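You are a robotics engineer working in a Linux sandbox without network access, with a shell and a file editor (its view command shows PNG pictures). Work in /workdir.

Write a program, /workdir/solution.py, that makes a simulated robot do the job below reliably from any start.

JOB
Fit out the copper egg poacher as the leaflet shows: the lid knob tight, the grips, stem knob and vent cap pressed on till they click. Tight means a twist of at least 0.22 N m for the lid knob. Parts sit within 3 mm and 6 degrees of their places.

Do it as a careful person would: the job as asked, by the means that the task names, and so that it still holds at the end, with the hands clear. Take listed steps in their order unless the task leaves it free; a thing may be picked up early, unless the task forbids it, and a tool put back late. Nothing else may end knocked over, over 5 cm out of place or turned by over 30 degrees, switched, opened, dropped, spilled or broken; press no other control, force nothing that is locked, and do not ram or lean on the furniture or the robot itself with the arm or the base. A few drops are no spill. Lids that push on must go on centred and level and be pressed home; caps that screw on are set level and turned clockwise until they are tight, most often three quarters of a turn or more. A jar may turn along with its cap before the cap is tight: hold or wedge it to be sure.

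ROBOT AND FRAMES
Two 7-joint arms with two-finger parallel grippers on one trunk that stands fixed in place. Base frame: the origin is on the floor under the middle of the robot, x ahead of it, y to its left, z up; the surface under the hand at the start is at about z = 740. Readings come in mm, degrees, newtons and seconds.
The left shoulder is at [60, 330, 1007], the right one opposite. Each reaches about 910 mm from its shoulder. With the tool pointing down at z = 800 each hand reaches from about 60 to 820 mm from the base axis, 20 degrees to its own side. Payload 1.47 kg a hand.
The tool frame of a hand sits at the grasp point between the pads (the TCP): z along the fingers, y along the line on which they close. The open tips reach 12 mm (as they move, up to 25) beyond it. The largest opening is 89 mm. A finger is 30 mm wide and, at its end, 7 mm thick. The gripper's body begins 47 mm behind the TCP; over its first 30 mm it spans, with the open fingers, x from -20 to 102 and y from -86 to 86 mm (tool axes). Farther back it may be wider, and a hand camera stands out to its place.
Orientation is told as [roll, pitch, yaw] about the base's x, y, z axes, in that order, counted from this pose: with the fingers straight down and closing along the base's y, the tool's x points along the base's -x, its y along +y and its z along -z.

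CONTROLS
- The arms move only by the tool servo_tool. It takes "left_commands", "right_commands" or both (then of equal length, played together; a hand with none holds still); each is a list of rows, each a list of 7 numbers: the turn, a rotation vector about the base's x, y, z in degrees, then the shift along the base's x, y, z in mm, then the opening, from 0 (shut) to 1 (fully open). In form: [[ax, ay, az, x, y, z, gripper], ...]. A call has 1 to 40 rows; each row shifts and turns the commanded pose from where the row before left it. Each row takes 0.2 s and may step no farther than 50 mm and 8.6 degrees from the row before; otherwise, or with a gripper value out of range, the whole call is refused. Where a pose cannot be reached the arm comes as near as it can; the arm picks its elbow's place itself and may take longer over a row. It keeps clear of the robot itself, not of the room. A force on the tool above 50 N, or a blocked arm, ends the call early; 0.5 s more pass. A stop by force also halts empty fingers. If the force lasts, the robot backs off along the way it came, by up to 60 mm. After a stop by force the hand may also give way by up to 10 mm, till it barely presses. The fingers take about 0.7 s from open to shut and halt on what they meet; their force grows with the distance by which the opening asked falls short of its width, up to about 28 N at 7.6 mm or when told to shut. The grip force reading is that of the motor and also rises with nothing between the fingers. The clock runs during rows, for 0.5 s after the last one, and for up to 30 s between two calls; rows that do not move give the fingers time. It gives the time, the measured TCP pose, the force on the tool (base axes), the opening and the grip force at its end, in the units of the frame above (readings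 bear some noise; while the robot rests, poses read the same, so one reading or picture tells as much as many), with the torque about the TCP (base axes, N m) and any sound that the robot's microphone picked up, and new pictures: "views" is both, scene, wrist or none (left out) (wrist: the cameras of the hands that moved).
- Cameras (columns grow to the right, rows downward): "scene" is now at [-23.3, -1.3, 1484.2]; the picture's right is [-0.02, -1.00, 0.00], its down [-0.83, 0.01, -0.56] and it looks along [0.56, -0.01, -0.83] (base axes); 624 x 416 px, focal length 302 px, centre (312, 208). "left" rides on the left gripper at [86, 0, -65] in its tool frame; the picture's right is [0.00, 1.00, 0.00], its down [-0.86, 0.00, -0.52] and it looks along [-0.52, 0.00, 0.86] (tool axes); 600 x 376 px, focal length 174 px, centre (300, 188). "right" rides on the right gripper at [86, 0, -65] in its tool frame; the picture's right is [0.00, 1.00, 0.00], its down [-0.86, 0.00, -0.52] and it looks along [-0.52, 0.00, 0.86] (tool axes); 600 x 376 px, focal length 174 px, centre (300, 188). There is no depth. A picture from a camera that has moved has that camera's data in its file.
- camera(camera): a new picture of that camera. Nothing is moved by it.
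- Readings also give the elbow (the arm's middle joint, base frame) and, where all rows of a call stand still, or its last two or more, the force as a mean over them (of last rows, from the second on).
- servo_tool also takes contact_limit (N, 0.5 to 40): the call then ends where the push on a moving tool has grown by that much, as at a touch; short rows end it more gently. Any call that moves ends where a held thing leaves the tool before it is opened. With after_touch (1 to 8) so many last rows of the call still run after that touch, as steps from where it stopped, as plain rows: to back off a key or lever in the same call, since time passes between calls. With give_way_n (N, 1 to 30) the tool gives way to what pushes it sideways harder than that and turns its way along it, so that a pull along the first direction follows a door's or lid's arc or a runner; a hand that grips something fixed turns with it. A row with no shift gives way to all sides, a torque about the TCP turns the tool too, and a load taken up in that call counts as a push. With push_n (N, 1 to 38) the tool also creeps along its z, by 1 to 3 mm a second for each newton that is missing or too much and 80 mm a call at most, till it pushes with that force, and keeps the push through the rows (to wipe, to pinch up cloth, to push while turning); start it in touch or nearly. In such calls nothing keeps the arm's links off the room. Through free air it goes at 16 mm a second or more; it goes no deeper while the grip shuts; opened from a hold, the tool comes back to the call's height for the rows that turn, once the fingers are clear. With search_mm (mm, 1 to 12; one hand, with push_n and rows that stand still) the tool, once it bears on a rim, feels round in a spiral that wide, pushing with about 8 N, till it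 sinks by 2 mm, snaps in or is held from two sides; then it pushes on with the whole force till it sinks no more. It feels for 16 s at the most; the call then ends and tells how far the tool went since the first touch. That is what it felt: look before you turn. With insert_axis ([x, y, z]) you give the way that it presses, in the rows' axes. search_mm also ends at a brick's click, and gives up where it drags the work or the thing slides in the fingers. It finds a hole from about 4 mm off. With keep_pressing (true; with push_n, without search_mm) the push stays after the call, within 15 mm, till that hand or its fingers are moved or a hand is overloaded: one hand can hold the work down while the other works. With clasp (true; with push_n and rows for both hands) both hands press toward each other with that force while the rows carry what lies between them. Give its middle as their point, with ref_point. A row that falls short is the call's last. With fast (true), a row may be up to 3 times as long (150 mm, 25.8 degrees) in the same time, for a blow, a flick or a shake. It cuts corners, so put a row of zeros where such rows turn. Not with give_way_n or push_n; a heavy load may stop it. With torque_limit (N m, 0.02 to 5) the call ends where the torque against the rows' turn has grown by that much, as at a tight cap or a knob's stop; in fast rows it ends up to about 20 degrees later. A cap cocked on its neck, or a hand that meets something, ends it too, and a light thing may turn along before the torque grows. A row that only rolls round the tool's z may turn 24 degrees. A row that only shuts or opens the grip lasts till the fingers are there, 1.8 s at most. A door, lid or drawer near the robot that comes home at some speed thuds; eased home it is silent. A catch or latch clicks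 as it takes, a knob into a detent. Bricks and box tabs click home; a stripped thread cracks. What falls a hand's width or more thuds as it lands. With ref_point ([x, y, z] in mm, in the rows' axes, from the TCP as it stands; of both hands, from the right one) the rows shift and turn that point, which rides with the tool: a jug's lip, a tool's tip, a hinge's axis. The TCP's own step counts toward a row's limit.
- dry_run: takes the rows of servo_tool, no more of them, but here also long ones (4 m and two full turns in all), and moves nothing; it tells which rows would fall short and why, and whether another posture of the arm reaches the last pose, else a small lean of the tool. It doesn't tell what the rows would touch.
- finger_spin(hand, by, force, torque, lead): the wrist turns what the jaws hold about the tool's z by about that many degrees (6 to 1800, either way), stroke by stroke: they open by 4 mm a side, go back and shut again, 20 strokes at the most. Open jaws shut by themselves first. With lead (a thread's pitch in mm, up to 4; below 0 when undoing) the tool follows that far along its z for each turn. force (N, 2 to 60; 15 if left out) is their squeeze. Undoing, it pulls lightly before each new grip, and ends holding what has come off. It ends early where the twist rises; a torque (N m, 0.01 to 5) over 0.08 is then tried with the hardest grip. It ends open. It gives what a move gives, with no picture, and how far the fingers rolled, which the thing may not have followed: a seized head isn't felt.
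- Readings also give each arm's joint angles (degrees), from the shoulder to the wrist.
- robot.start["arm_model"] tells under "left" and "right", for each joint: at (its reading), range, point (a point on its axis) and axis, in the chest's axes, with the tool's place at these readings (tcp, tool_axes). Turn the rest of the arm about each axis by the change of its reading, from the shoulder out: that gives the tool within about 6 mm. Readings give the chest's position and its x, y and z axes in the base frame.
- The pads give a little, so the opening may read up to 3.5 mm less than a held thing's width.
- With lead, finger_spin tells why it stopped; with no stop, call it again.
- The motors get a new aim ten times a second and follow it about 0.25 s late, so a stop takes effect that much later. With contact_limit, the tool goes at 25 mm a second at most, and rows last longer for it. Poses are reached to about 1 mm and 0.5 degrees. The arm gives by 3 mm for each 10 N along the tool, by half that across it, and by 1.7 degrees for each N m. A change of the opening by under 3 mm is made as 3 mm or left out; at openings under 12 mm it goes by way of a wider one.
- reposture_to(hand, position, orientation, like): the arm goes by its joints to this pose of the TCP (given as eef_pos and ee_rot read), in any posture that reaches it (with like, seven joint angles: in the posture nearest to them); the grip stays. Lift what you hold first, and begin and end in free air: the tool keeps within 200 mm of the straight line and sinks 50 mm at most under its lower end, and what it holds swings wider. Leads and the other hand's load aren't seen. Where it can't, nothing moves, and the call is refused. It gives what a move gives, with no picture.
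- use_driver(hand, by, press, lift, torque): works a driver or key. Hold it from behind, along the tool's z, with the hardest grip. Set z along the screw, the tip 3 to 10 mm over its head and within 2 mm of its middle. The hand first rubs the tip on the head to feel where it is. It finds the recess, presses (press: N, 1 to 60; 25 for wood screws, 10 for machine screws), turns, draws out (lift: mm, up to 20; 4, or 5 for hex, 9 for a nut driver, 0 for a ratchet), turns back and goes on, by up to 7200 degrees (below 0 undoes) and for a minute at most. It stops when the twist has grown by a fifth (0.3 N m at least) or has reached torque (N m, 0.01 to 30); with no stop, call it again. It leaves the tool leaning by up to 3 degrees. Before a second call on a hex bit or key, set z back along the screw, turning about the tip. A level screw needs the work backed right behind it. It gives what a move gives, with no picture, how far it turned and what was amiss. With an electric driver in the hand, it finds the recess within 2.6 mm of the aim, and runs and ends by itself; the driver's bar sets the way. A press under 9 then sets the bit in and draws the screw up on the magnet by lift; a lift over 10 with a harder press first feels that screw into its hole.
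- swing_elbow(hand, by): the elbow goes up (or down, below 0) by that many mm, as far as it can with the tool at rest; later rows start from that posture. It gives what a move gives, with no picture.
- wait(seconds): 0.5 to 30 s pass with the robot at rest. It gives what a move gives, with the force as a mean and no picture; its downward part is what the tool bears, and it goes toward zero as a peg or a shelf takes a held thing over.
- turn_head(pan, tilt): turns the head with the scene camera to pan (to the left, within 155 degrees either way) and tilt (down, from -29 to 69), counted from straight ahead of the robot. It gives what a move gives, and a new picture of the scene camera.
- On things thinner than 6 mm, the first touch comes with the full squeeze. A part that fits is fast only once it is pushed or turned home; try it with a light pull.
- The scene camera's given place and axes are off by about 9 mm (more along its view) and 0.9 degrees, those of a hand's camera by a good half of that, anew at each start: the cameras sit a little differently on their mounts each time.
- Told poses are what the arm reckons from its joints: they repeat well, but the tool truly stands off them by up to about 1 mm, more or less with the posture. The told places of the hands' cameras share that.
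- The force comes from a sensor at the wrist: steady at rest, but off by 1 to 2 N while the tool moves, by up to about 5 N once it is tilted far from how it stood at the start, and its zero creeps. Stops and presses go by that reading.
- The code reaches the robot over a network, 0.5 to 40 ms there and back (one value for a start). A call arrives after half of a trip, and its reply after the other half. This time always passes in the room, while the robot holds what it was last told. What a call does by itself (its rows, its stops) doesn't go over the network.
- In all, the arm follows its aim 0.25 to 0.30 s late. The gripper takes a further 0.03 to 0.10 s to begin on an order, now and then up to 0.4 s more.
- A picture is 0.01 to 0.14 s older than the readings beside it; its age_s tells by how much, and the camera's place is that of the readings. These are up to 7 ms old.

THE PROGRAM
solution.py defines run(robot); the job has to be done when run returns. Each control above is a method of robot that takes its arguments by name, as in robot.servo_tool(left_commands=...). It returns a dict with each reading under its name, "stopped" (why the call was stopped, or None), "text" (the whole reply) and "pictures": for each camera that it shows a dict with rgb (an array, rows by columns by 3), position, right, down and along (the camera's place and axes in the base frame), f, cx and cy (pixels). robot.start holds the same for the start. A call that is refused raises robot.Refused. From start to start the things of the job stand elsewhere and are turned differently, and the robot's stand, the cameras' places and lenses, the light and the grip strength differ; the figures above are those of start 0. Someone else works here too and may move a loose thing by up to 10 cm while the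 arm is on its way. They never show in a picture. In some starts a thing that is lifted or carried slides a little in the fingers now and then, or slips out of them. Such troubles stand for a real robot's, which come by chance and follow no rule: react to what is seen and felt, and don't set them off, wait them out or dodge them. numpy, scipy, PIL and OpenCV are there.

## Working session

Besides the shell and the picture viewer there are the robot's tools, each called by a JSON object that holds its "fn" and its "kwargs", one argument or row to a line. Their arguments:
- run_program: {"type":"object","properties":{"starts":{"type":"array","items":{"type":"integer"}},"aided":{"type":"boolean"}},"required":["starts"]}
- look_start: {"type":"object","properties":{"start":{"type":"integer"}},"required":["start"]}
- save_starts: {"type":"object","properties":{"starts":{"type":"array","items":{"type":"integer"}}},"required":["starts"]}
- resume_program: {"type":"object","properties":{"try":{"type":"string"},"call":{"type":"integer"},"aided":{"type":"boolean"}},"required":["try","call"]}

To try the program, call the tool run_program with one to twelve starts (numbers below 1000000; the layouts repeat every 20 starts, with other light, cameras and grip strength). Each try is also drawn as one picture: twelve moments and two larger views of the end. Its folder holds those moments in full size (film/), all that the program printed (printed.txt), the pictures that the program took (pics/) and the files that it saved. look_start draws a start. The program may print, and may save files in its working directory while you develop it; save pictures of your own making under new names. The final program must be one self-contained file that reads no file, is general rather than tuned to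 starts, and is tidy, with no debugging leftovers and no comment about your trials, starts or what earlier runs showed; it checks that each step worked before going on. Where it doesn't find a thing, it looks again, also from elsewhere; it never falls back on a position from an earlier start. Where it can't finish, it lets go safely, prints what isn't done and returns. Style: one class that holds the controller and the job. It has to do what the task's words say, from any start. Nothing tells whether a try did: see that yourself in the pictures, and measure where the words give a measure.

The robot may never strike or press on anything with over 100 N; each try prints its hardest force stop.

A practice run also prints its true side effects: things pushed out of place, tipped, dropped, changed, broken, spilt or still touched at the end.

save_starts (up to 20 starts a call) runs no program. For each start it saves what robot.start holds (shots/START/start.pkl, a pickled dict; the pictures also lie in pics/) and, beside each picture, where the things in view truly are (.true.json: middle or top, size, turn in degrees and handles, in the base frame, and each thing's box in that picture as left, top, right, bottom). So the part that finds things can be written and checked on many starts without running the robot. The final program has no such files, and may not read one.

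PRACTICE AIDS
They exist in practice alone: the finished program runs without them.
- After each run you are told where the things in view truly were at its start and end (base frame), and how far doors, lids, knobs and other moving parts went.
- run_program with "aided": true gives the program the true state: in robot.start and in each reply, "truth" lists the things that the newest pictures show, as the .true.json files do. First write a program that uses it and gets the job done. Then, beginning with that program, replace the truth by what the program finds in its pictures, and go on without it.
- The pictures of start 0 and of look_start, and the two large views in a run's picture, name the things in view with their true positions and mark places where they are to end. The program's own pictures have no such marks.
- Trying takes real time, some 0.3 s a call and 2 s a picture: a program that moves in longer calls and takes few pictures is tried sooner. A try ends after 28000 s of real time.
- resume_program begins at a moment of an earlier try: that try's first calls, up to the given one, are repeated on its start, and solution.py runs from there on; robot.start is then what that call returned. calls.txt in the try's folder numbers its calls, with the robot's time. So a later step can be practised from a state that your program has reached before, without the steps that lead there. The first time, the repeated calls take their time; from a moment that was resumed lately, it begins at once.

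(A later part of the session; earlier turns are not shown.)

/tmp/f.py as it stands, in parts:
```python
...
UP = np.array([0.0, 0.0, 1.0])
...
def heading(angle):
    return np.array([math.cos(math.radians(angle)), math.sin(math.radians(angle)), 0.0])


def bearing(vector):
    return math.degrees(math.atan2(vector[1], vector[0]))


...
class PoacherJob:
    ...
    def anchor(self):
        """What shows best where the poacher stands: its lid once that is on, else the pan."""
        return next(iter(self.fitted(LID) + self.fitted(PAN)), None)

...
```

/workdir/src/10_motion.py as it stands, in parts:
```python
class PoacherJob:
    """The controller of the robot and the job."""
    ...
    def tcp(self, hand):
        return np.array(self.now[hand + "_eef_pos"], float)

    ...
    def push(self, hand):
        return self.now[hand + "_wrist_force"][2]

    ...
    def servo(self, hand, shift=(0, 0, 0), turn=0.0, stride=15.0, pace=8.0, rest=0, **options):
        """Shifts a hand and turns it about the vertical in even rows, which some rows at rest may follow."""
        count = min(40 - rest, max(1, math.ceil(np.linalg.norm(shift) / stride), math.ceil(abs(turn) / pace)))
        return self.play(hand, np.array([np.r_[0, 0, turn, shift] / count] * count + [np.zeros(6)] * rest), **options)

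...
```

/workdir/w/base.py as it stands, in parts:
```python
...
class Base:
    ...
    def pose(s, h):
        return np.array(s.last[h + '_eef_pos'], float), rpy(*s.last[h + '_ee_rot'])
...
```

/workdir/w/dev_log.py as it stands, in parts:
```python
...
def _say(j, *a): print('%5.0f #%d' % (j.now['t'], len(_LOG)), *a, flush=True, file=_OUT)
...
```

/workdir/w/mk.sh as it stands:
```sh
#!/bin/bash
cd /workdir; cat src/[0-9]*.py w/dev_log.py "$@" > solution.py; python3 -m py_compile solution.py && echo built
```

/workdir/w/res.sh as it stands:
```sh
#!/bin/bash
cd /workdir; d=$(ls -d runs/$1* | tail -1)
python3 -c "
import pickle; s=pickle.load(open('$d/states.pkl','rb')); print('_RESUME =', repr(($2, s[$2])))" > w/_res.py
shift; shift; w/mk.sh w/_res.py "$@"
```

```bash
cd /workdir; cat src/30_survey.py
```

```text
    # ----------------------------------------------------------------- detection

    def on_table(self, points, inset=0.0):
        offset = points[..., :2] - self.table.centre
        return np.all(np.abs(offset @ self.table.axes.T) < self.table.half - inset, -1)

    @staticmethod
    def overlap(thing, place):
        posts = posts_of(thing)
        return bool(np.any(np.hypot(*(posts[:, :2] - place[:2]).T) < posts[:, 3] + 4))

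    def spots(self, view, what, level):
        """Places where a patch of a thing's colour and size stands alone against the table."""
        height, *radii = what.spot
        cell = radii[-1] / 7
        reach = np.abs(self.table.axes.T) @ self.table.half + radii[-1]
        low, high = self.table.centre - reach, self.table.centre + reach
        if view.camera in SIDES:
            span = 1.3 * (view.origin[2] - TABLE) + 60
            low, high = np.maximum(low, view.origin[:2] - span), np.minimum(high, view.origin[:2] + span)
        columns, rows = (np.arange(a, max(b, a + 20 * cell), cell) for a, b in zip(low, high))
        origin, axes = self.lens(view)
        lens = np.array([[view.f, 0, view.centre[0]], [0, view.f, view.centre[1]], [0, 0, 1]])
        plane = np.c_[[cell, 0, 0], [0, cell, 0], np.r_[low, level + height] - origin]
        plan = cv2.warpPerspective(view.colours[what.colour] * view.open, lens @ axes @ plane,
                                   (len(columns), len(rows)), flags=cv2.INTER_LINEAR | cv2.WARP_INVERSE_MAP)
        distance = cell * np.hypot(*np.mgrid[-7:8, -7:8])
        inner, outer = ((distance >= a) & (distance <= b) for a, b in (radii[:2], radii[2:]))
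        score = cv2.GaussianBlur(cv2.filter2D(plan, -1, inner / inner.sum() - outer / outer.sum()), (0, 0), 0.7)
        peaks = np.argwhere((score > 0.3) & (score == cv2.dilate(score, np.ones((7, 7), np.uint8))))
        found = []
        for row, column in sorted(peaks.tolist(), key=lambda peak: -score[peak[0], peak[1]]):
            place = np.array([columns[column], rows[row], level, 0.0])
            pixels, seen = self.pixels(view, placed(rings((radii[2], height), (radii[3], height), count=24), place))
            if (self.on_table(place, 5) and seen.mean() > 0.55 and (place[:3] - origin) @ axes[2] > 0
                    and self.sample(view.colours["table"], pixels[seen]).mean() > 0.35):
                found.append(place)
        return found[:what.count + 5]

    def detect(self, view, kinds=KINDS, known=(), level=TABLE):
        """Sightings of the things that a picture shows, other than the known ones."""
        found = []
        for what in kinds:
            for spot in self.spots(view, what, level):
                if any(self.overlap(other, spot) for other in (*known, *(f for f in found if f.score > 0.75))):
                    continue
                inside = self.project(view, placed(rings((what.spot[2] * 0.8, what.spot[0]), count=24), spot))
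                darker, lighter = np.percentile(self.sample(view.colours["light"], inside), [25, 75])
                if what.colour == "black" and darker > -0.35 or what is CUP and lighter < -0.5:
                    continue
                pose, score = self.locate([view], what, spot, lift=True)
                if score > 0.55 and apart(pose, spot) < what.spot[2] + 8 and abs(pose[2] - level) < 30:
                    eye, middle = self.lens(view)[0], pose[:3] + what.spot[0] * UP
                    ray = (middle - eye) / (middle - eye)[2]
                    found.append(Record(kind=what, score=score, view=view, apparent=pose,
                                        pose=pose + np.r_[ray * (level - pose[2]), 0]))
        return self.sift(sorted(found, key=lambda seen: -seen.score - seen.kind.spot[2] / 400))

    def sift(self, candidates, known=()):
        """Leaves out each thing that would share its room with a known or an earlier one."""
        kept = []
        for thing in candidates:
            if not any(self.overlap(other, thing.pose) or self.overlap(thing, other.pose) for other in (*known, *kept)):
                kept.append(thing)
        return kept

    def gather(self, sightings, known=()):
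        """Makes things of the sightings that agree, the best attested first."""
        things = []
        for seen in sorted(sightings, key=lambda seen: -seen.score):
            same = [thing for thing in things if thing.kind is seen.kind and apart(thing.pose, seen.pose) < 36]
            if not same:
                same = [loose_thing(seen.kind, seen.pose.copy())]
                things += same
            thing = min(same, key=lambda thing: apart(thing.pose, seen.pose))
            thing.sightings.append(seen)
            thing.pose[:2] = np.mean([seen.pose[:2] for seen in thing.sightings], 0)
        things.sort(key=lambda thing: -sum((seen.score - 0.4) ** 2 for seen in thing.sightings))
        return self.sift(things, known)

    def find_table(self, view):
        """The table's top, as the rectangle round the largest patch of its colour."""
        patch = cv2.morphologyEx(((view.colours["table"] > 0.5) & (view.colours["light"] > -0.6)).astype(np.uint8),
                                 cv2.MORPH_OPEN, np.ones((7, 7), np.uint8))
        contour = max(cv2.findContours(patch, cv2.RETR_EXTERNAL, cv2.CHAIN_APPROX_SIMPLE)[0], key=cv2.contourArea)
        centre, size, angle = cv2.minAreaRect(self.under(view, contour[:, 0])[:, :2].astype(np.float32))
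        self.table = Record(centre=np.array(centre), half=np.array(size) / 2,
                            axes=np.array([heading(angle)[:2], heading(angle + 90)[:2]]))

    def find_leaflet(self, view):
        """The middle of the leaflet's foot, and the way that it leans."""
        shares = np.linspace(0, 1, 10, endpoint=False)[:, None, None]
        border = (SHEET + shares * (np.roll(SHEET, -1, 0) - SHEET)).reshape(-1, 3) - SHEET.mean(0)
        white = cv2.GaussianBlur(view.colours["white"], (0, 0), 2)
        feet = box(range(350, 1150, 14), range(-500, 500, 16), [TABLE])
        feet = feet[self.on_table(feet)]
        tries = []
        for yaw in range(-40, 41, 5):
            inner, outer = (self.project(view, feet[:, None] + placed(SHEET.mean(0) + scale * border, [0, 0, 0, yaw]))
                            for scale in (0.92, 1.1))
            score = (self.sample(white, inner) - self.sample(white, outer)).mean(1)
            tries.append((score.max(), yaw, score.argmax()))
        score, yaw, foot = max(tries)
        if score > 0.3:
            self.leaflet, _ = self.fit([view], [outline("white", SHEET)], np.r_[feet[foot], yaw], (6, 4, 2))

    def calibrate(self, camera, things, things_move):
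        """Finds how a camera sits on its mount, from the things that its pictures show."""
        places = np.array([thing.pose * [1, 1, 1, 0] for thing in things])
        sightings = [(k, thing.kind.body or thing.kind.marks, seen)
                     for k, thing in enumerate(things) for seen in thing.sightings]
        poses = [seen.apparent for _, _, seen in sightings]

        def moved(change):
            shifts = things_move * np.pad(change[6:].reshape(-1, 2), ((0, 0), (0, 2)))
            return [places[k] + shifts[k] + [0, 0, 0, seen.apparent[3]] for k, _, seen in sightings], shifts

        for scale in (2.0, 0.6, 0.3, 0.3):
            matches = [self.match(seen.view, shapes, pose, 1.5 if scale > 1 else 2.5)
                       for (_, shapes, seen), pose in zip(sightings, poses)]
            change, left = best_change(
                lambda change: np.concatenate([self.misfit(match, pose, change[:6])
                                               for match, pose in zip(matches, moved(change)[0])]),
                [0.1] * 3 + [1.0] * 3 + [0.02] * 2 * len(things), scale)
            poses, shifts = moved(change)
            self.mounts[camera], places = self.mounts[camera] + change[:6], places + shifts
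        return np.median(np.abs(left))

    # ---------------------------------------------------------------- the layout

    def loose(self, what=None):
        """The parts that lie about."""
        return [thing for thing in self.things if thing.base is None and thing.kind is not PAN
                and (what is None or thing.kind is what)]

    def fitted(self, what):
        return [thing for thing in self.things if thing.kind is what and (thing.base is not None or what is PAN)]

    def assembly(self):
        return without(self.things, *self.loose())

    def anchor(self):
        """What shows best where the poacher stands: its lid once that is on, else the pan."""
        return next(iter(self.fitted(LID) + self.fitted(PAN)), None)

    def borne_by(self, thing):
        return [part for part in self.things if part.base is thing]

    def outlines(self, thing):
        """The outlines of a thing that show; parts that are fitted off its middle take the place of what they hide."""
        parts = [part for part in self.borne_by(thing) if part.place[:2].any()]
        return ([shape for shape in thing.shapes if all(apart(shape.points.mean(0), part.local) > 15 for part in parts)]
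                + [outline(shape.colour, placed(shape.points, part.local), shape.hole)
                   for part in parts for shape in part.shapes])

    def forget(self, thing, near):
        """Strikes a part off the layout; it is to be looked for near a place or a pose."""
        self.things = without(self.things, thing)
        self.lost.append(loss_of(thing.kind, near))

    @staticmethod
    def unfit(part):
        """Marks a part that rests in the poacher as one to be taken out."""
        part.base, part.pose = None, np.pad(part.pose, (0, 2))

    def relocate(self, thing, pose):
        """Notes a thing's new pose; what is fitted to it goes along."""
        thing.pose = pose
        for part in self.borne_by(thing):
            self.relocate(part, within(pose, part.local))

    def relocate_poacher(self, pose):
        """Notes the anchor's new pose for the whole poacher, and for what rests in it."""
        anchor, pan = self.anchor(), self.fitted(PAN)[0]
        if anchor is pan:
            pose = np.r_[pose[:3], pan.pose[3] + wrap(pose[3] - pan.pose[3], 180)]
        for part in filter(standing, self.loose()):
            if raised(part.pose):
                part.pose = within(pose, relative(anchor.pose, part.pose))
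        self.relocate(pan, within(pose, relative(anchor.pose, pan.pose)))

    def in_sight(self, views, thing):
        """The views that show a thing from near by."""
        points = placed(rings((thing.kind.spot[2], thing.kind.spot[0]), count=12), thing.pose)
        return [view for view in views if self.pixels(view, points)[1].mean() > 0.7
                and apart(view.origin, thing.pose) < 1.2 * (view.origin[2] - TABLE) + 40]

    def review(self, views):
        """Brings the layout up to date with some pictures; gives the things that aren't where they were."""
        anchor = self.anchor()
        on_table = [thing for thing in self.loose() if standing(thing) and not raised(thing.pose)]
        missed, confirmed = [], []
        for thing in on_table + [anchor] * (anchor is not None):
            showing = self.in_sight(views, thing)
            if showing:
                pose, score = self.fit(showing, self.outlines(thing), thing.pose)
                (confirmed if score > 0.45 else missed).append(thing)
                if score > 0.45 and len(showing) > 1 and thing is not anchor:
                    thing.pose = pose
        if not without([anchor], *missed):
            level = anchor.pose[2]
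            for new in self.gather([seen for view in views for seen in self.detect(view, [anchor.kind], level=level)]):
                pose, score = self.locate([seen.view for seen in new.sightings], anchor.kind, new.pose)
                if score > 0.5:
                    self.relocate_poacher(pose)
                    break
        known = without(self.things, *without(missed, anchor))
        kinds = without(KINDS, *(loss.kind for loss in self.lost))
        for new in self.gather([seen for view in views for seen in self.detect(view, kinds, known)], known):
            new.pose, score = self.locate([seen.view for seen in new.sightings], new.kind, new.pose)
            if score < (0.5 if len(new.sightings) > 1 else 0.7):
                continue
            if sum(thing.kind is new.kind for thing in self.things) == new.kind.count:
                doubtful = without([thing for thing in on_table if thing.kind is new.kind], *confirmed)
                if not doubtful or len(new.sightings) == 1 and len(without(doubtful, *missed)) == len(doubtful):
                    continue
                gone = min(doubtful, key=lambda old: apart(old.pose, new.pose) + 200 * len(without([old], *missed)))
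                self.things, on_table = without(self.things, gone), without(on_table, gone)
            new.sightings = []
            self.things.append(new)
            confirmed.append(new)
        return missed

    def tour(self, hand, middle):
        """Pictures of a hand's half of the table and of its middle, from all sides."""
        side, shoulder, views = SIDES[hand], self.arms[hand].point[0], []
        for offset, height, turns in (((-70, 290 * side), 1000, (-135, -45, 45, 135)), ((-30, 0), 930, (120, 0, -120))):
            azimuth = bearing(middle + offset - shoulder[:2])
            place = shoulder + np.clip(apart(middle + offset, shoulder), 300, 640) * heading(azimuth)
            for turn in turns:
                self.travel(hand, np.r_[place[:2], height], azimuth + 180 + side * turn)
                views.append(self.snap(hand))
        return views

    def survey(self):
        """Looks over the whole table with all cameras, and calibrates those that aren't yet."""
        for hand in SIDES:
            self.park(hand)
        scene = self.snap("scene")
        self.find_table(scene)
        self.find_leaflet(scene)
        sightings = self.detect(scene)
        middle = next((seen.pose[:2] for seen in sightings if seen.kind is PAN), self.table.centre - [80, 0])
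        for hand in SIDES:
            self.set_opening(hand, FULL_OPEN)
            views = self.tour(hand, middle)
            self.park(hand)
            if not self.mounts[hand].any():
                things = self.gather([seen for view in views for seen in self.detect(view) if seen.score > 0.65])
                things = [thing for thing in things if len(thing.sightings) > 1]
                if not things:
                    raise RuntimeError(f"the {hand} hand's camera shows nothing of the poacher")
                self.calibrate(hand, things, things_move=True)
            self.things = without(self.things, *without(self.review(views), self.anchor()))
        if not self.mounts["scene"].any():
            for thing in self.things:
                thing.sightings = [seen for seen in sightings if seen.kind is thing.kind and seen.score > 0.65
                                   and apart(seen.pose, thing.pose) < 50][:1]
            self.calibrate("scene", [thing for thing in self.things if thing.sightings], things_move=False)
            self.find_table(scene)
            self.find_leaflet(scene)

    def stands(self, hand, target, last_yaw):
        """Sets of poses from which a hand's camera looks at a point from near by, the nearest sets first."""
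        shoulder = self.arms[hand].point[0]
        for aside, above in itertools.product((0, 40, 80), range(75, 200, 20)):
            stands = []
            for turn in range(0, 360, 30):
                yaw, reach = last_yaw + turn, apart(target, shoulder)
                reach = np.clip(reach + np.clip((NEAREST + FARTHEST) / 2 - reach, -aside, aside), NEAREST, FARTHEST)
                place = np.r_[(shoulder + reach * heading(bearing(target - shoulder)))[:2], target[2] + above]
                ray = (target - place + 86 * heading(yaw)) / (above + 65)
                joints = self.posture(hand, place, yaw, roll_limit=170)
                if (joints is not None and -0.05 < ray @ heading(yaw) < 0.8 and abs(ray @ heading(yaw + 90)) < 0.8
                        and self.clearance(hand, joints) > 14):
                    stands.append(Record(place=place, yaw=yaw, ray=ray, roll=joints[6], detour=abs(wrap(turn)),
                                         cost=above / 400 + aside / 150))
            yield stands
            if len(stands) > 8:
                return

    def look(self, hand, target, last_yaw=0.0, count=2):
        """Pictures of a point from sides as far apart as can be."""
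        def merit(chosen):
            spread = min(np.linalg.norm(a.ray - b.ray) for a, b in itertools.combinations(chosen, 2))
            return spread - chosen[0].cost - min(stand.detour for stand in chosen) / 600

        choices = [chosen for stands in self.stands(hand, target, last_yaw)
                   for chosen in itertools.combinations(stands, min(count, max(len(stands), 2)))]
        if not choices:
            raise RuntimeError(f"the {hand} hand can't get a look at {np.round(target)}")
        chosen = sorted(max(choices, key=merit), key=lambda stand: stand.roll)
        views = []
        for stand in chosen[::1 if chosen[0].detour > chosen[-1].detour else -1]:
            self.travel(hand, stand.place, stand.yaw)
            views.append(self.snap(hand))
        return views
```

```bash
cd /workdir; cat src/35_hunt.py
```

```text
    # -------------------------------------------------------------- fallen parts

    def unexplained(self, view, colour):
        """How much of a colour each pixel shows that neither the leaflet nor a known thing accounts for."""
        pixels = np.moveaxis(np.indices(view.open.shape)[::-1], 0, -1)
        mask = view.open * self.on_table(self.under(view, pixels), 6)
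        pieces = [placed(shape.points, thing.pose) for thing in self.things for shape in thing.kind.solid
                  if colour in (shape.colour, thing.kind.colour)]
        if self.leaflet is not None:
            pieces.append(placed(SHEET, self.leaflet))
        origin, axes = self.lens(view)
        for piece in pieces:
            if ((piece - origin) @ axes[2]).max() > 20:
                hull = cv2.convexHull(np.clip(self.project(view, piece), -9999, 9999).astype(np.int32))
                cv2.fillConvexPoly(mask, hull, 0)
                cv2.polylines(mask, [hull], True, 0, 3)
        return view.colours[colour] * mask

    def leads(self, views, what):
        """Places on the table or on the poacher where pictures agree on a stray patch of a part's colour."""
        size, colour = what.spot[2], what.solid[what is LID].colour
        cell = np.clip(size / 2, 4, 12)
        points = box(np.arange(100, 1000, cell), np.arange(-750, 750, cell), TABLE + np.arange(6, size + 14, cell))
        for pan in self.fitted(PAN):
            around = np.arange(-140, 140, cell)
            points = np.vstack([points, pan.pose[:3] + box(around, around, np.arange(6, 110, cell))])
        points = points[self.on_table(points)]
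        votes, voters = np.zeros(len(points)), np.full(len(points), 1.5)
        for view in views:
            pixels, seen = self.pixels(view, points)
            blur = 0.45 * size * view.f / (view.origin[2] - TABLE + 20)
            stray = self.unexplained(view, colour)
            patch = (cv2.GaussianBlur(stray - 0.3 * view.colours["table"], (0, 0), blur)
                     - 0.7 * cv2.GaussianBlur(stray, (0, 0), 3 * blur))
            votes[seen] += self.sample(patch, pixels[seen])
            voters += seen
        votes, found = votes / voters - (points[:, 2] - TABLE) / 5000, []
        while len(found) < 4 and votes.max() > 0.01:
            found.append(np.r_[points[votes.argmax()], votes.max()])
            votes[np.linalg.norm(points - found[-1][:3], axis=1) < size + 16] = 0
        return found

    def edge_evidence(self, view, shapes, centres, turns, blur):
        """How well a picture's edges bear out each of many guesses of a part's middle and axes."""
        origin, axes = self.lens(view)
        blur = max(0.8, blur * view.f / np.linalg.norm(centres[0] - origin))
        middles, turned = ((centres - origin) @ axes.T).astype(np.float32), (axes @ turns).astype(np.float32)
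        ways = rings((1, 0), count=16)[:, :2].astype(np.float32)
        slopes, total, length = {}, 0.0, 0.0
        for colour in {"light", *(shape.colour for shape in shapes if shape.colour)}:
            down, right = np.gradient(cv2.GaussianBlur(view.colours[colour].astype(np.float32), (0, 0), blur))
            slopes[colour] = (right + 1j * down) * np.float32(2.5 * blur) * view.open
        steps = slopes["light"] ** 2 / (np.abs(slopes["light"]) ** 2 + 0.08 ** 2)
        for shape in shapes:
            points = shape.points[::3 if len(shape.points) > 24 else 1].astype(np.float32)
            local = turned @ points.T + middles[..., None]
            corners = view.f * local[:, :2] / np.maximum(local[:, 2:], 1)
            corners = np.take_along_axis(corners[:, 0] + 1j * corners[:, 1], (ways @ corners).argmax(2), 1)
            sides = np.roll(corners, -1, 1) - corners
            lengths = np.abs(sides) + 1e-6
            against = 1j * sides.conj() / lengths
            for share in (0.2, 0.8):
                pixels = corners + share * sides
                at = tuple(np.clip(part + centre + 0.5, 0, size - 1).astype(int) for part, centre, size
                           in zip((pixels.imag, pixels.real), view.centre[::-1], view.open.shape))
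                edge = 0.35 * (steps[at] * against ** 2).real
                if shape.colour:
                    edge += np.clip((slopes[shape.colour][at] * against).real * (1 if shape.hole else -1), -0.2, 0.7)
                total, length = total + (edge * lengths).sum(1), length + lengths.sum(1)
        return total / length

    def guesses(self, views, what, lead):
        """Breeds guesses of how a part lies near a place; gives the best unlike ones, with each view's evidence."""
        chance, pivot, size = np.random.default_rng(0), what.spot[0] * UP, what.spot[2]
        shapes = [outline(shape.colour, shape.points - pivot, shape.hole) for shape in what.solid]
        extremes, flat = np.vstack([shape.points[::3] for shape in shapes]), what in (RACK, LID)
        others = np.array([UP] + [placed(pivot, thing.pose) for thing in self.things if thing.kind is what])

        def jolts(count, angle):
            return Rotation.from_rotvec(chance.normal(0, math.radians(angle), (count, 3))).as_matrix()

        def twists(count):
            return Rotation.from_rotvec(chance.uniform(0, 2 * math.pi, (count, 1)) * UP).as_matrix()

        count = 16000 if size > 20 else 4000
        centres = lead + chance.normal(0, min(0.35 * size, 16), (count, 3))
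        turns = jolts(count, 18 if flat else 120) @ twists(count)
        for quota, spread in zip(np.geomspace(5, 25, 11), np.geomspace(min(0.12 * size, 6), 0.03 * min(size, 25), 11)):
            evidence = np.array([self.edge_evidence(view, shapes, centres, turns, spread) for view in views])
            sunk = TABLE - 1.5 - centres[:, 2] - (turns[:, 2] @ extremes.T).min(1)
            taken = np.linalg.norm(centres[:, None] - others, axis=2).min(1) < 0.8 * size
            order = np.argsort(np.maximum(sunk, 0) / 50 + taken - evidence.mean(0))[:1500]
            ways = (turns[order, :, 2] * (8 if flat else 1.8)).round() @ [1, 50, 2500]
            ranks = np.tril(ways[:, None] == ways).sum(1)
            found = [(tilted_pose(centres[k] - turns[k] @ pivot, turns[k]), evidence[:, k])
                     for k in order[ranks == 1][:6]]
            best = order[ranks <= quota][:200]
            parents = np.r_[best, np.repeat(best, 8)]
            centres, turns, children = centres[parents], turns[parents], len(parents) - len(best)
            centres[-children:] += chance.normal(0, 0.9 * spread, (children, 3))
            turns[-children:] = jolts(children, 60 * spread / size) @ turns[-children:]
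            turns[-children::4] = turns[-children::4] @ twists(children // 4)
        return found

    def settle(self, views, what, pose):
        """Fits a part's model, turned freely, to its edges."""
        axes, pivot = attitude(pose), what.spot[0] * UP
        shapes = [outline(None if what.colour == "grey" else shape.colour, (shape.points - pivot) @ axes.T, shape.hole)
                  for shape in what.solid]
        found, score = self.fit(views, shapes, np.r_[placed(pivot, pose), 0, 0, 0], (2.5, 2, 1.5, 1.5), [1] * 6)
        axes = attitude(found) @ axes
        pose = tilted_pose(found[:3] - axes @ pivot, axes)
        if what is CUP:
            pose = self.find_tab(views, pose)
        elif what is LID:
            pose[3] = self.find_turn(views, what, pose)[3]
        return pose, score

    def bore_evidence(self, views, what, pose):
        """Above zero where pictures show dark holes in what would be a part's underside, below where they don't."""
        total = 0.0
        for view, bore in itertools.product(views, what.bores):
            ray = view.origin - pose[:3]
            facing = -attitude(pose)[:, 2] @ ray / np.linalg.norm(ray)
            hole, face = (self.project(view, placed(rings((size, 0), at=bore, count=12), pose)) for size in (1, 5.5))
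            if facing > 0.3 and self.shown(view.open, face).all():
                light = view.colours["light"]
                contrast = np.median(self.sample(light, face)) - self.sample(light, hole).mean()
                total += facing * (min(contrast, 0.5) - 0.15)
        return total

    def identify(self, views, what, lead, expected=UP):
        """The pose of a part that lies any way near a place, and the share of its outline that bears it out.

        Where a part on its side looks alike from both ends, it is taken to point the way that was expected.
        """
        found, pivot = [], what.spot[0] * UP
        for pose, evidence in self.guesses(views, what, lead):
            showing = [view for view, share in zip(views, evidence) if share >= 0.4 * evidence.max()] or views
            found.append((*self.settle(showing, what, pose), evidence.mean(), showing))
        pose, score, evidence, showing = max(found, key=lambda each: each[1] + 2 * each[2])
        goals = [goal for goal in self.goals(STEP_OF[what.name]) if apart(goal, lead) < what.spot[4]]
        for guess in [np.r_[placed(pivot, pose) - pivot, 0], *goals]:
            level = self.settle(showing, what, np.pad(self.locate(showing, what, guess, lift=True)[0], (0, 2)))
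            if level[1] > score + 0.1:
                pose, score = level
        axis = attitude(pose)[:, 2]
        flipped = tilted_pose(placed(what.solid[0].points[:, 2].max() * UP, pose), attitude(pose) * [-1, 1, -1])
        if what.bores and abs(axis[2]) < 0.5 and abs(axis @ expected) > 0.7:
            reverse = axis @ expected < 0
        elif what.bores:
            reverse = self.bore_evidence(showing, what, flipped) > self.bore_evidence(showing, what, pose)
        else:
            reverse = what is COLLAR and axis[2] < 0
        return self.settle(showing, what, flipped)[0] if reverse else pose, score

    def nearest_hand(self, place):
        """The hand that has a place most nearly in the middle of its reach."""
        return min(SIDES, key=lambda hand: abs(self.reach(hand, place) - (NEAREST + FARTHEST) / 2))

    def look_about(self, target, count):
        hand = self.nearest_hand(target)
        self.make_way_for(hand)
        self.set_opening(hand, FULL_OPEN)
        return self.look(hand, target, 50.0 * self.setbacks, count)

    def found_at(self, what, pose):
        """A part that was found; it stands if it is level on the table, or in a place that awaits it."""
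        task = STEP_OF[what.name]
        if tilt_of(pose) < 7 and abs(pose[2] - TABLE) < 3.5:
            return loose_thing(what, np.r_[pose[:2], TABLE, pose[3]])
        if tilt_of(pose) < 7 and task is self.undone()[0]:
            for goal in self.goals(task):
                if apart(pose, goal) < 3 and abs(pose[2] - goal[2] - task.rest) < 3.5:
                    return loose_thing(what, np.r_[pose[:2], goal[2] + task.rest, pose[3]])
        return loose_thing(what, pose)

    def follow_up(self, loss, views):
        """Looks closely wherever some pictures suggest that a lost part lies; tells whether it was found."""
        what, size = loss.kind, loss.kind.spot[2]
        leads, found = self.leads(views, what), []
        if what is RACK:
            leads.insert(sum(lead[3] > 0.08 for lead in leads), self.fitted(PAN)[0].pose[:3] + 55 * UP)
        self.suspects = [np.r_[lead[:2], lead[2] + 0.7 * size, size + 10] for lead in leads]
        for lead in leads:
            try:
                close_views = self.look_about(lead[:3] + 0.7 * size * UP, 6)
            except self.troubles as trouble:
                print(f"while looking for the {what.name}: {trouble}")
                continue
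            pose, score = self.identify(close_views, what, lead[:3], loss.axis)
            part = self.found_at(what, pose)
            found.append((part, score + 0.1 * (standing(part) and raised(part.pose))))
            if found[-1][1] > 0.62:
                break
        self.suspects = []
        part, score = max(found, key=lambda each: each[1], default=(None, 0))
        if score > 0.52:
            self.things.append(part)
        return score > 0.52

    def seek(self, loss):
        """Looks for a part that may lie any way up: round a place, all over the table, and under the rack."""
        what, pan = loss.kind, self.fitted(PAN)[0]
        if sum(thing.kind is what for thing in self.things) == what.count:
            return
        if loss.near is not None and self.follow_up(loss, self.look_about(np.r_[loss.near[:2], TABLE + 90], 4)):
            return
        near = pan.pose if loss.near is None else loss.near
        for hand in sorted(SIDES, key=lambda hand: self.reach(hand, near)):
            self.make_way_for(hand)
            self.set_opening(hand, FULL_OPEN)
            if self.follow_up(loss, self.tour(hand, pan.pose[:2])):
                return
        if what is not STEM_KNOB or not self.fitted(RACK):
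            raise RuntimeError(f"the {what.name} is nowhere to be seen")
        self.unfit(self.fitted(RACK)[0])
        self.lost.append(loss_of(what, pan.pose))
```

```bash
cd /workdir; cat > w/dev_p.py <<'EOF'
def _ph(j, h):
    load = j.held[h]; p0 = j.tcp(h); f0 = np.array(j.now[h + '_wrist_force']); _say(j, 'f0', f0, 'pan', j.anchor().pose, p0)
    def show(tag): _say(j, '   ', tag, np.round(j.tcp(h) - p0, 1), np.round(j.now[h + '_wrist_force'] - f0, 1), np.array(j.now[h + '_torque']), load.clicked)
    for k in range(9):
        j.servo(h, -1.4 * UP, rest=2); show(k)
        o = j.robot.camera(camera='scene'); _say(j, [(t['name'], t['centre'], t['tilt']) for t in o['truth'] if 'pan' in t['name']])
        if j.push(h) > 30: break
    raise SystemError('done')
PoacherJob.press_home = _ph
EOF
ls -d runs/060_start219*; w/res.sh 060_start219 145 w/dev_p.py; grep -n "" runs/060_start219*/say.txt | sed -n 1,25p
```

```text
runs/060_start219
built
1:    0 #0 == side grip call 0
2:   55 #15 survey stem(425,298,0) vent(315,-95,12) egg(340,280,83) egg(247,277,328) lid(448,-104,1) pan(416,80,90) rack(602,449,74) egg(556,261,305) egg(372,586,326) collar(242,-105,3) side(563,21,137) lid(433,-281,144) side(537,-100,156) leaflet [631.58  24.59 740.    -1.43]
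3:   55 #15 == side grip call 33 lost side grip
4:   55 #15 == side grip call 33
5:   72 #17   poacher [416.04  80.47 740.    90.21] d [0.18 0.37 0.   0.01] 0.81
6:   89 #19 took side grip left [ 538.13 -101.07  740.    155.47] yaw 155 lean 0 0 off [ 0.33 -0.   24.3 ] w 56.1
7:  164 #20     SEARCH [-0.3 -0.7 -0.2] [ 0.9 -1.2  8.5] None []
8:  166 #20     PECKS 21 side grip [-0.03 -1.19  4.3 ]
9:setback: the side grip doesn't go in
10:  166 #20 == side grip call 89
11:  176 #20 set down [ 530.   -145.    740.    155.47] yaw 155 pitch 0
12:  176 #20 == side grip call 94 lost side grip
13:  186 #22   poacher [416.24  80.77 740.    90.21] d [ 0.2  0.3  0.  -0. ] 0.93
14:  186 #22 == side grip call 99 lost side grip
15:  200 #26   leads side grip [ 526.   -162.    746.      0.32] [ 538.   -132.    746.      0.29] [414.24  -5.23 746.     0.2 ] [502.    78.   764.     0.18]
16:  217 #32   identify side grip [ 526. -162.  746.] [ 530. -144.  740.  -24.    1.    1.] tilt 1 sc 0.89 
17:  217 #32 == side grip call 120
18:  227 #34   poacher [415.41  81.17 740.    90.02] d [-0.83  0.4   0.   -0.19] 0.77
19:  244 #36 took side grip right [ 530.1  -144.31  740.    155.53] yaw 336 lean 0 0 off [-0.1  0.  24.5] w 56.1
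20:  253 #37   in [ 0.15 -0.07  1.1 ] F [ 0.3  0.1 -0.2] j3 -3
21:  257 #37   pressed [416.3 -30.4 818.3] y-89.6 F[-4.5 -5.4 15.8] T0.10 w56.1
22:  269 #39   poacher [415.43  81.81 740.    90.39] d [0.02 0.64 0.   0.38] 0.74
23:  269 #39 == side grip call 145
24:  278 #41   poacher [415.66  81.88 740.    90.6 ] d [0.23 0.07 0.   0.21] 0.87
25:  298 #43 took side grip right [563.68  20.45 740.   137.24] yaw 317 lean 0 0 off [-0.02 -0.   25.  ] w 56.1
```

{"fn": "resume_program", "kwargs": {
  "try": "060_start219",
  "call": 145,
  "aided": true
}}

```text
start 219: the program ran to its end; ended at 318 s after 35 calls; force stops 0; side effects: pan grip0 is still touched; picture: runs/063_start219/film.png
truly, at the start (base frame, mm): copper pan middle [415.0, 80.0, 773.0], turned -90.0 degrees; cup rack middle [601.0, 448.0, 752.0], turned 74.0 degrees; egg cup middle [248.0, 276.0, 761.0], turned -32.0 degrees; egg cup middle [370.0, 586.0, 761.0], turned -31.0 degrees; egg cup middle [554.0, 261.0, 761.0], turned -51.0 degrees; egg cup middle [340.0, 279.0, 761.0], turned 85.0 degrees; copper lid middle [433.0, -282.0, 762.0], turned 144.0 degrees; brass knob collar middle [242.0, -106.0, 744.0], turned 47.0 degrees; side grip middle [564.0, 20.0, 747.0], turned 137.0 degrees; side grip middle [537.0, -101.0, 747.0], turned 155.0 degrees; stem knob middle [424.0, 298.0, 747.0], turned -76.0 degrees; lid knob middle [448.0, -104.0, 753.0], turned -126.0 degrees; vent cap middle [315.0, -96.0, 747.0], turned 165.0 degrees; leaflet middle [724.0, 22.0, 873.0], turned -91.0 degrees
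truly, at the end (base frame, mm): copper pan middle [415.0, 83.0, 776.0], turned -90.0 degrees; cup rack middle [601.0, 448.0, 752.0], turned 74.0 degrees; egg cup middle [248.0, 276.0, 761.0], turned -32.0 degrees; egg cup middle [370.0, 586.0, 761.0], turned -31.0 degrees; egg cup middle [554.0, 261.0, 761.0], turned -51.0 degrees; egg cup middle [340.0, 279.0, 761.0], turned 85.0 degrees; copper lid middle [433.0, -282.0, 762.0], turned 144.0 degrees; brass knob collar middle [242.0, -106.0, 744.0], turned 47.0 degrees; side grip middle [416.0, 196.0, 801.0], turned 90.0 degrees; side grip middle [414.0, -28.0, 809.0], turned 90.0 degrees; stem knob middle [424.0, 298.0, 747.0], turned -76.0 degrees; lid knob middle [448.0, -104.0, 753.0], turned -126.0 degrees; vent cap middle [315.0, -96.0, 747.0], turned 165.0 degrees; leaflet middle [724.0, 22.0, 873.0], turned -91.0 degrees
Traceback (most recent call last):
  File "solution.py", line 1988, in advance
    self.fit_part(task, plan)
    ~~~~~~~~~~~~~^^^^^^^^^^^^
  File "solution.py", line 1951, in fit_part
    self.press_home(hand)
    ~~~~~~~~~~~~~~~^^^^^^
  File "solution.py", line 2179, in _ph
    raise SystemError('d
cpu 3
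```

```bash
cd /workdir; cat runs/063_start219/say.txt | cut -c1-220 | head -40
```

```text
  269 #0 == side grip call 145
  278 #2   poacher [415.6   81.95 740.    90.64] d [0.17 0.14 0.   0.24] 0.88
  297 #4 took side grip right [563.49  20.49 740.   137.26] yaw 317 lean 0 0 off [ 0.07 -0.   25.  ] w 56.1
  307 #5   in [-0.26  0.03  2.9 ] F [ 0.3  0.1 -0.3] j3 -3
  307 #5 f0 [ 0.3  0.1 -0.3] pan [415.6   81.95 740.    90.64] [414.1 193.9 821.9]
  308 #5     0 [0.2 0.1 0. ] [0.1 0.1 1.8] [-0.01  0.02  0.02] False
  308 #5 [('copper pan', [415.0, 81.0, 773.0], 0)]
  309 #5     1 [ 0.4  0.3 -0.1] [-0.9 -1.5  5. ] [-0.04  0.04  0.  ] False
  309 #5 [('copper pan', [415.0, 81.0, 773.0], 0)]
  311 #5     2 [ 0.5  0.3 -0.1] [-1.7 -2.6  6.8] [-0.06  0.04 -0.01] False
  311 #5 [('copper pan', [415.0, 81.0, 773.0], 0)]
  312 #5     3 [ 0.9  0.3 -0.2] [-2.1 -3.3  8.3] [-0.09  0.06 -0.03] False
  312 #5 [('copper pan', [415.0, 81.0, 773.0], 0)]
  313 #5     4 [ 1.   0.5 -0.3] [-1.7 -3.4 10.4] [-0.13  0.05 -0.02] False
  313 #5 [('copper pan', [415.0, 81.0, 773.0], 0)]
  314 #5     5 [ 1.1  1.1 -0.7] [-1.7 -3.6 11.4] [-0.12  0.07 -0.04] False
  314 #5 [('copper pan', [415.0, 82.0, 774.0], 1)]
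  315 #5     6 [ 1.3  1.5 -1.1] [-1.9 -3.  12.4] [-0.09  0.05 -0.03] False
  315 #5 [('copper pan', [415.0, 82.0, 775.0], 1)]
  317 #5     7 [ 1.6  2.4 -1.9] [-1.7 -2.3 12.9] [-0.12  0.05 -0.03] False
  317 #5 [('copper pan', [415.0, 83.0, 776.0], 2)]
  318 #5     8 [ 1.6  2.3 -1.9] [-1.1 -2.  13.8] [-0.12  0.07 -0.03] False
  318 #5 [('copper pan', [415.0, 83.0, 776.0], 2)]
Traceback (most recent call last):
  File "solution.py", line 1988, in advance
    self.fit_part(task, plan)
    ~~~~~~~~~~~~~^^^^^^^^^^^^
  File "solution.py", line 1951, in fit_part
    self.press_home(hand)
    ~~~~~~~~~~~~~~~^^^^^^
  File "solution.py", line 2179, in _ph
    raise SystemError('done')
SystemError: done

cpu 3
```

```bash
cd /workdir; cat > w/dev_p.py <<'EOF'
def _ph(j, h):
    load = j.held[h]; p0 = j.tcp(h); f0 = np.array(j.now[h + '_wrist_force']); _say(j, 'f0', f0, 'pan', j.anchor().pose, p0)
    inward = heading(bearing(j.anchor().pose[:3] - p0))
    def show(tag): _say(j, '   ', tag, np.round(j.tcp(h) - p0, 1), np.round(j.now[h + '_wrist_force'] - f0, 1), np.array(j.now[h + '_torque']), load.clicked)
    for force in range(8, 30, 3):
        j.servo(h, 1.2 * inward, rest=3, push_n=force); show(force)
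        o = j.robot.camera(camera='scene'); _say(j, [(t['name'], t['centre'], t['tilt']) for t in o['truth'] if 'pan' in t['name']])
        if j.tcp(h)[2] < p0[2] - 10: break
    raise SystemExit
PoacherJob.press_home = _ph
EOF
sed -i 's/raise SystemExit/raise SystemError("done")/' w/dev_p.py; w/res.sh 060_start219 145 w/dev_p.py
```

```text
built
```

{"fn": "resume_program", "kwargs": {
  "try": "060_start219",
  "call": 145,
  "aided": true
}}

```text
start 219: the program ran to its end; ended at 335 s after 45 calls; force stops 0; side effects: pan grip0 is still touched; picture: runs/064_start219/film.png
truly, at the start (base frame, mm): copper pan middle [415.0, 80.0, 773.0], turned -90.0 degrees; cup rack middle [601.0, 448.0, 752.0], turned 74.0 degrees; egg cup middle [248.0, 276.0, 761.0], turned -32.0 degrees; egg cup middle [370.0, 586.0, 761.0], turned -31.0 degrees; egg cup middle [554.0, 261.0, 761.0], turned -51.0 degrees; egg cup middle [340.0, 279.0, 761.0], turned 85.0 degrees; copper lid middle [433.0, -282.0, 762.0], turned 144.0 degrees; brass knob collar middle [242.0, -106.0, 744.0], turned 47.0 degrees; side grip middle [564.0, 20.0, 747.0], turned 137.0 degrees; side grip middle [537.0, -101.0, 747.0], turned 155.0 degrees; stem knob middle [424.0, 298.0, 747.0], turned -76.0 degrees; lid knob middle [448.0, -104.0, 753.0], turned -126.0 degrees; vent cap middle [315.0, -96.0, 747.0], turned 165.0 degrees; leaflet middle [724.0, 22.0, 873.0], turned -91.0 degrees
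truly, at the end (base frame, mm): copper pan middle [415.0, 83.0, 779.0], turned -90.0 degrees; cup rack middle [601.0, 448.0, 752.0], turned 74.0 degrees; egg cup middle [248.0, 276.0, 761.0], turned -32.0 degrees; egg cup middle [370.0, 586.0, 761.0], turned -31.0 degrees; egg cup middle [554.0, 261.0, 761.0], turned -51.0 degrees; egg cup middle [340.0, 279.0, 761.0], turned 85.0 degrees; copper lid middle [433.0, -282.0, 762.0], turned 144.0 degrees; brass knob collar middle [242.0, -106.0, 744.0], turned 47.0 degrees; side grip middle [415.0, 197.0, 798.0], turned 91.0 degrees; side grip middle [415.0, -26.0, 817.0], turned 90.0 degrees; stem knob middle [424.0, 298.0, 747.0], turned -76.0 degrees; lid knob middle [448.0, -104.0, 753.0], turned -126.0 degrees; vent cap middle [315.0, -96.0, 747.0], turned 165.0 degrees; leaflet middle [724.0, 22.0, 873.0], turned -91.0 degrees
Traceback (most recent call last):
  File "solution.py", line 1988, in advance
    self.fit_part(task, plan)
    ~~~~~~~~~~~~~^^^^^^^^^^^^
  File "solution.py", line 1951, in fit_part
    self.press_home(hand)
    ~~~~~~~~~~~~~~~^^^^^^
  File "solution.py", line 2180, in _ph
    raise SystemError("d
cpu 2
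```

```bash
cd /workdir; cat runs/064_start219/say.txt | cut -c1-220 | head -24
```

```text
  269 #0 == side grip call 145
  278 #2   poacher [415.45  81.88 740.    90.53] d [0.02 0.07 0.   0.14] 0.84
  297 #4 took side grip right [563.59  20.34 740.   137.37] yaw 317 lean 0 0 off [-0.6 -0.  24.6] w 56.1
  324 #5     PECKS 7 side grip [ 0.3  -0.57  0.8 ]
  324 #5   in [ 0.3  -0.57  1.6 ] F [0.2 0.  0. ] j3 -1
  324 #5 f0 [0.2 0.  0. ] pan [415.45  81.88 740.    90.53] [414.7 193.9 820.2]
  325 #5     8 [ 0.3 -0.1 -0.2] [-0.9 -0.4  8.1] [-0.06  0.06  0.01] False
  325 #5 [('copper pan', [415.0, 81.0, 773.0], 0)]
  326 #5     11 [ 0.3 -0.2 -0.3] [-1.5 -0.2 10.5] [-0.06  0.05  0.01] False
  326 #5 [('copper pan', [415.0, 81.0, 773.0], 0)]
  328 #5     14 [ 0.5 -0.2 -0.5] [-2.5 -0.7 14.2] [-0.05  0.06  0.02] False
  328 #5 [('copper pan', [415.0, 81.0, 773.0], 0)]
  329 #5     17 [ 0.2 -0.3 -1.5] [-2.8 -0.3 16.5] [-0.15  0.18 -0.02] True
  329 #5 [('copper pan', [415.0, 81.0, 773.0], 0)]
  331 #5     20 [ 0.3 -0.2 -1.7] [-3.4  0.1 18.8] [-0.12  0.18 -0.05] True
  331 #5 [('copper pan', [415.0, 81.0, 773.0], 0)]
  332 #5     23 [ 0.4  0.2 -2.7] [-3.5  2.2 21.3] [-0.05  0.18 -0.08] True
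  332 #5 [('copper pan', [415.0, 82.0, 774.0], 1)]
  334 #5     26 [ 0.5  1.  -3.6] [-2.2  4.4 23.7] [ 0.05  0.18 -0.05] True
  334 #5 [('copper pan', [415.0, 82.0, 776.0], 2)]
  335 #5     29 [  0.7   2.2 -10. ] [-0.8  7.6 22.4] [ 0.22  0.1  -0.02] True
  335 #5 [('copper pan', [415.0, 83.0, 779.0], 5)]
Traceback (most recent call last):
  File "solution.py", line 1988, in advance
```

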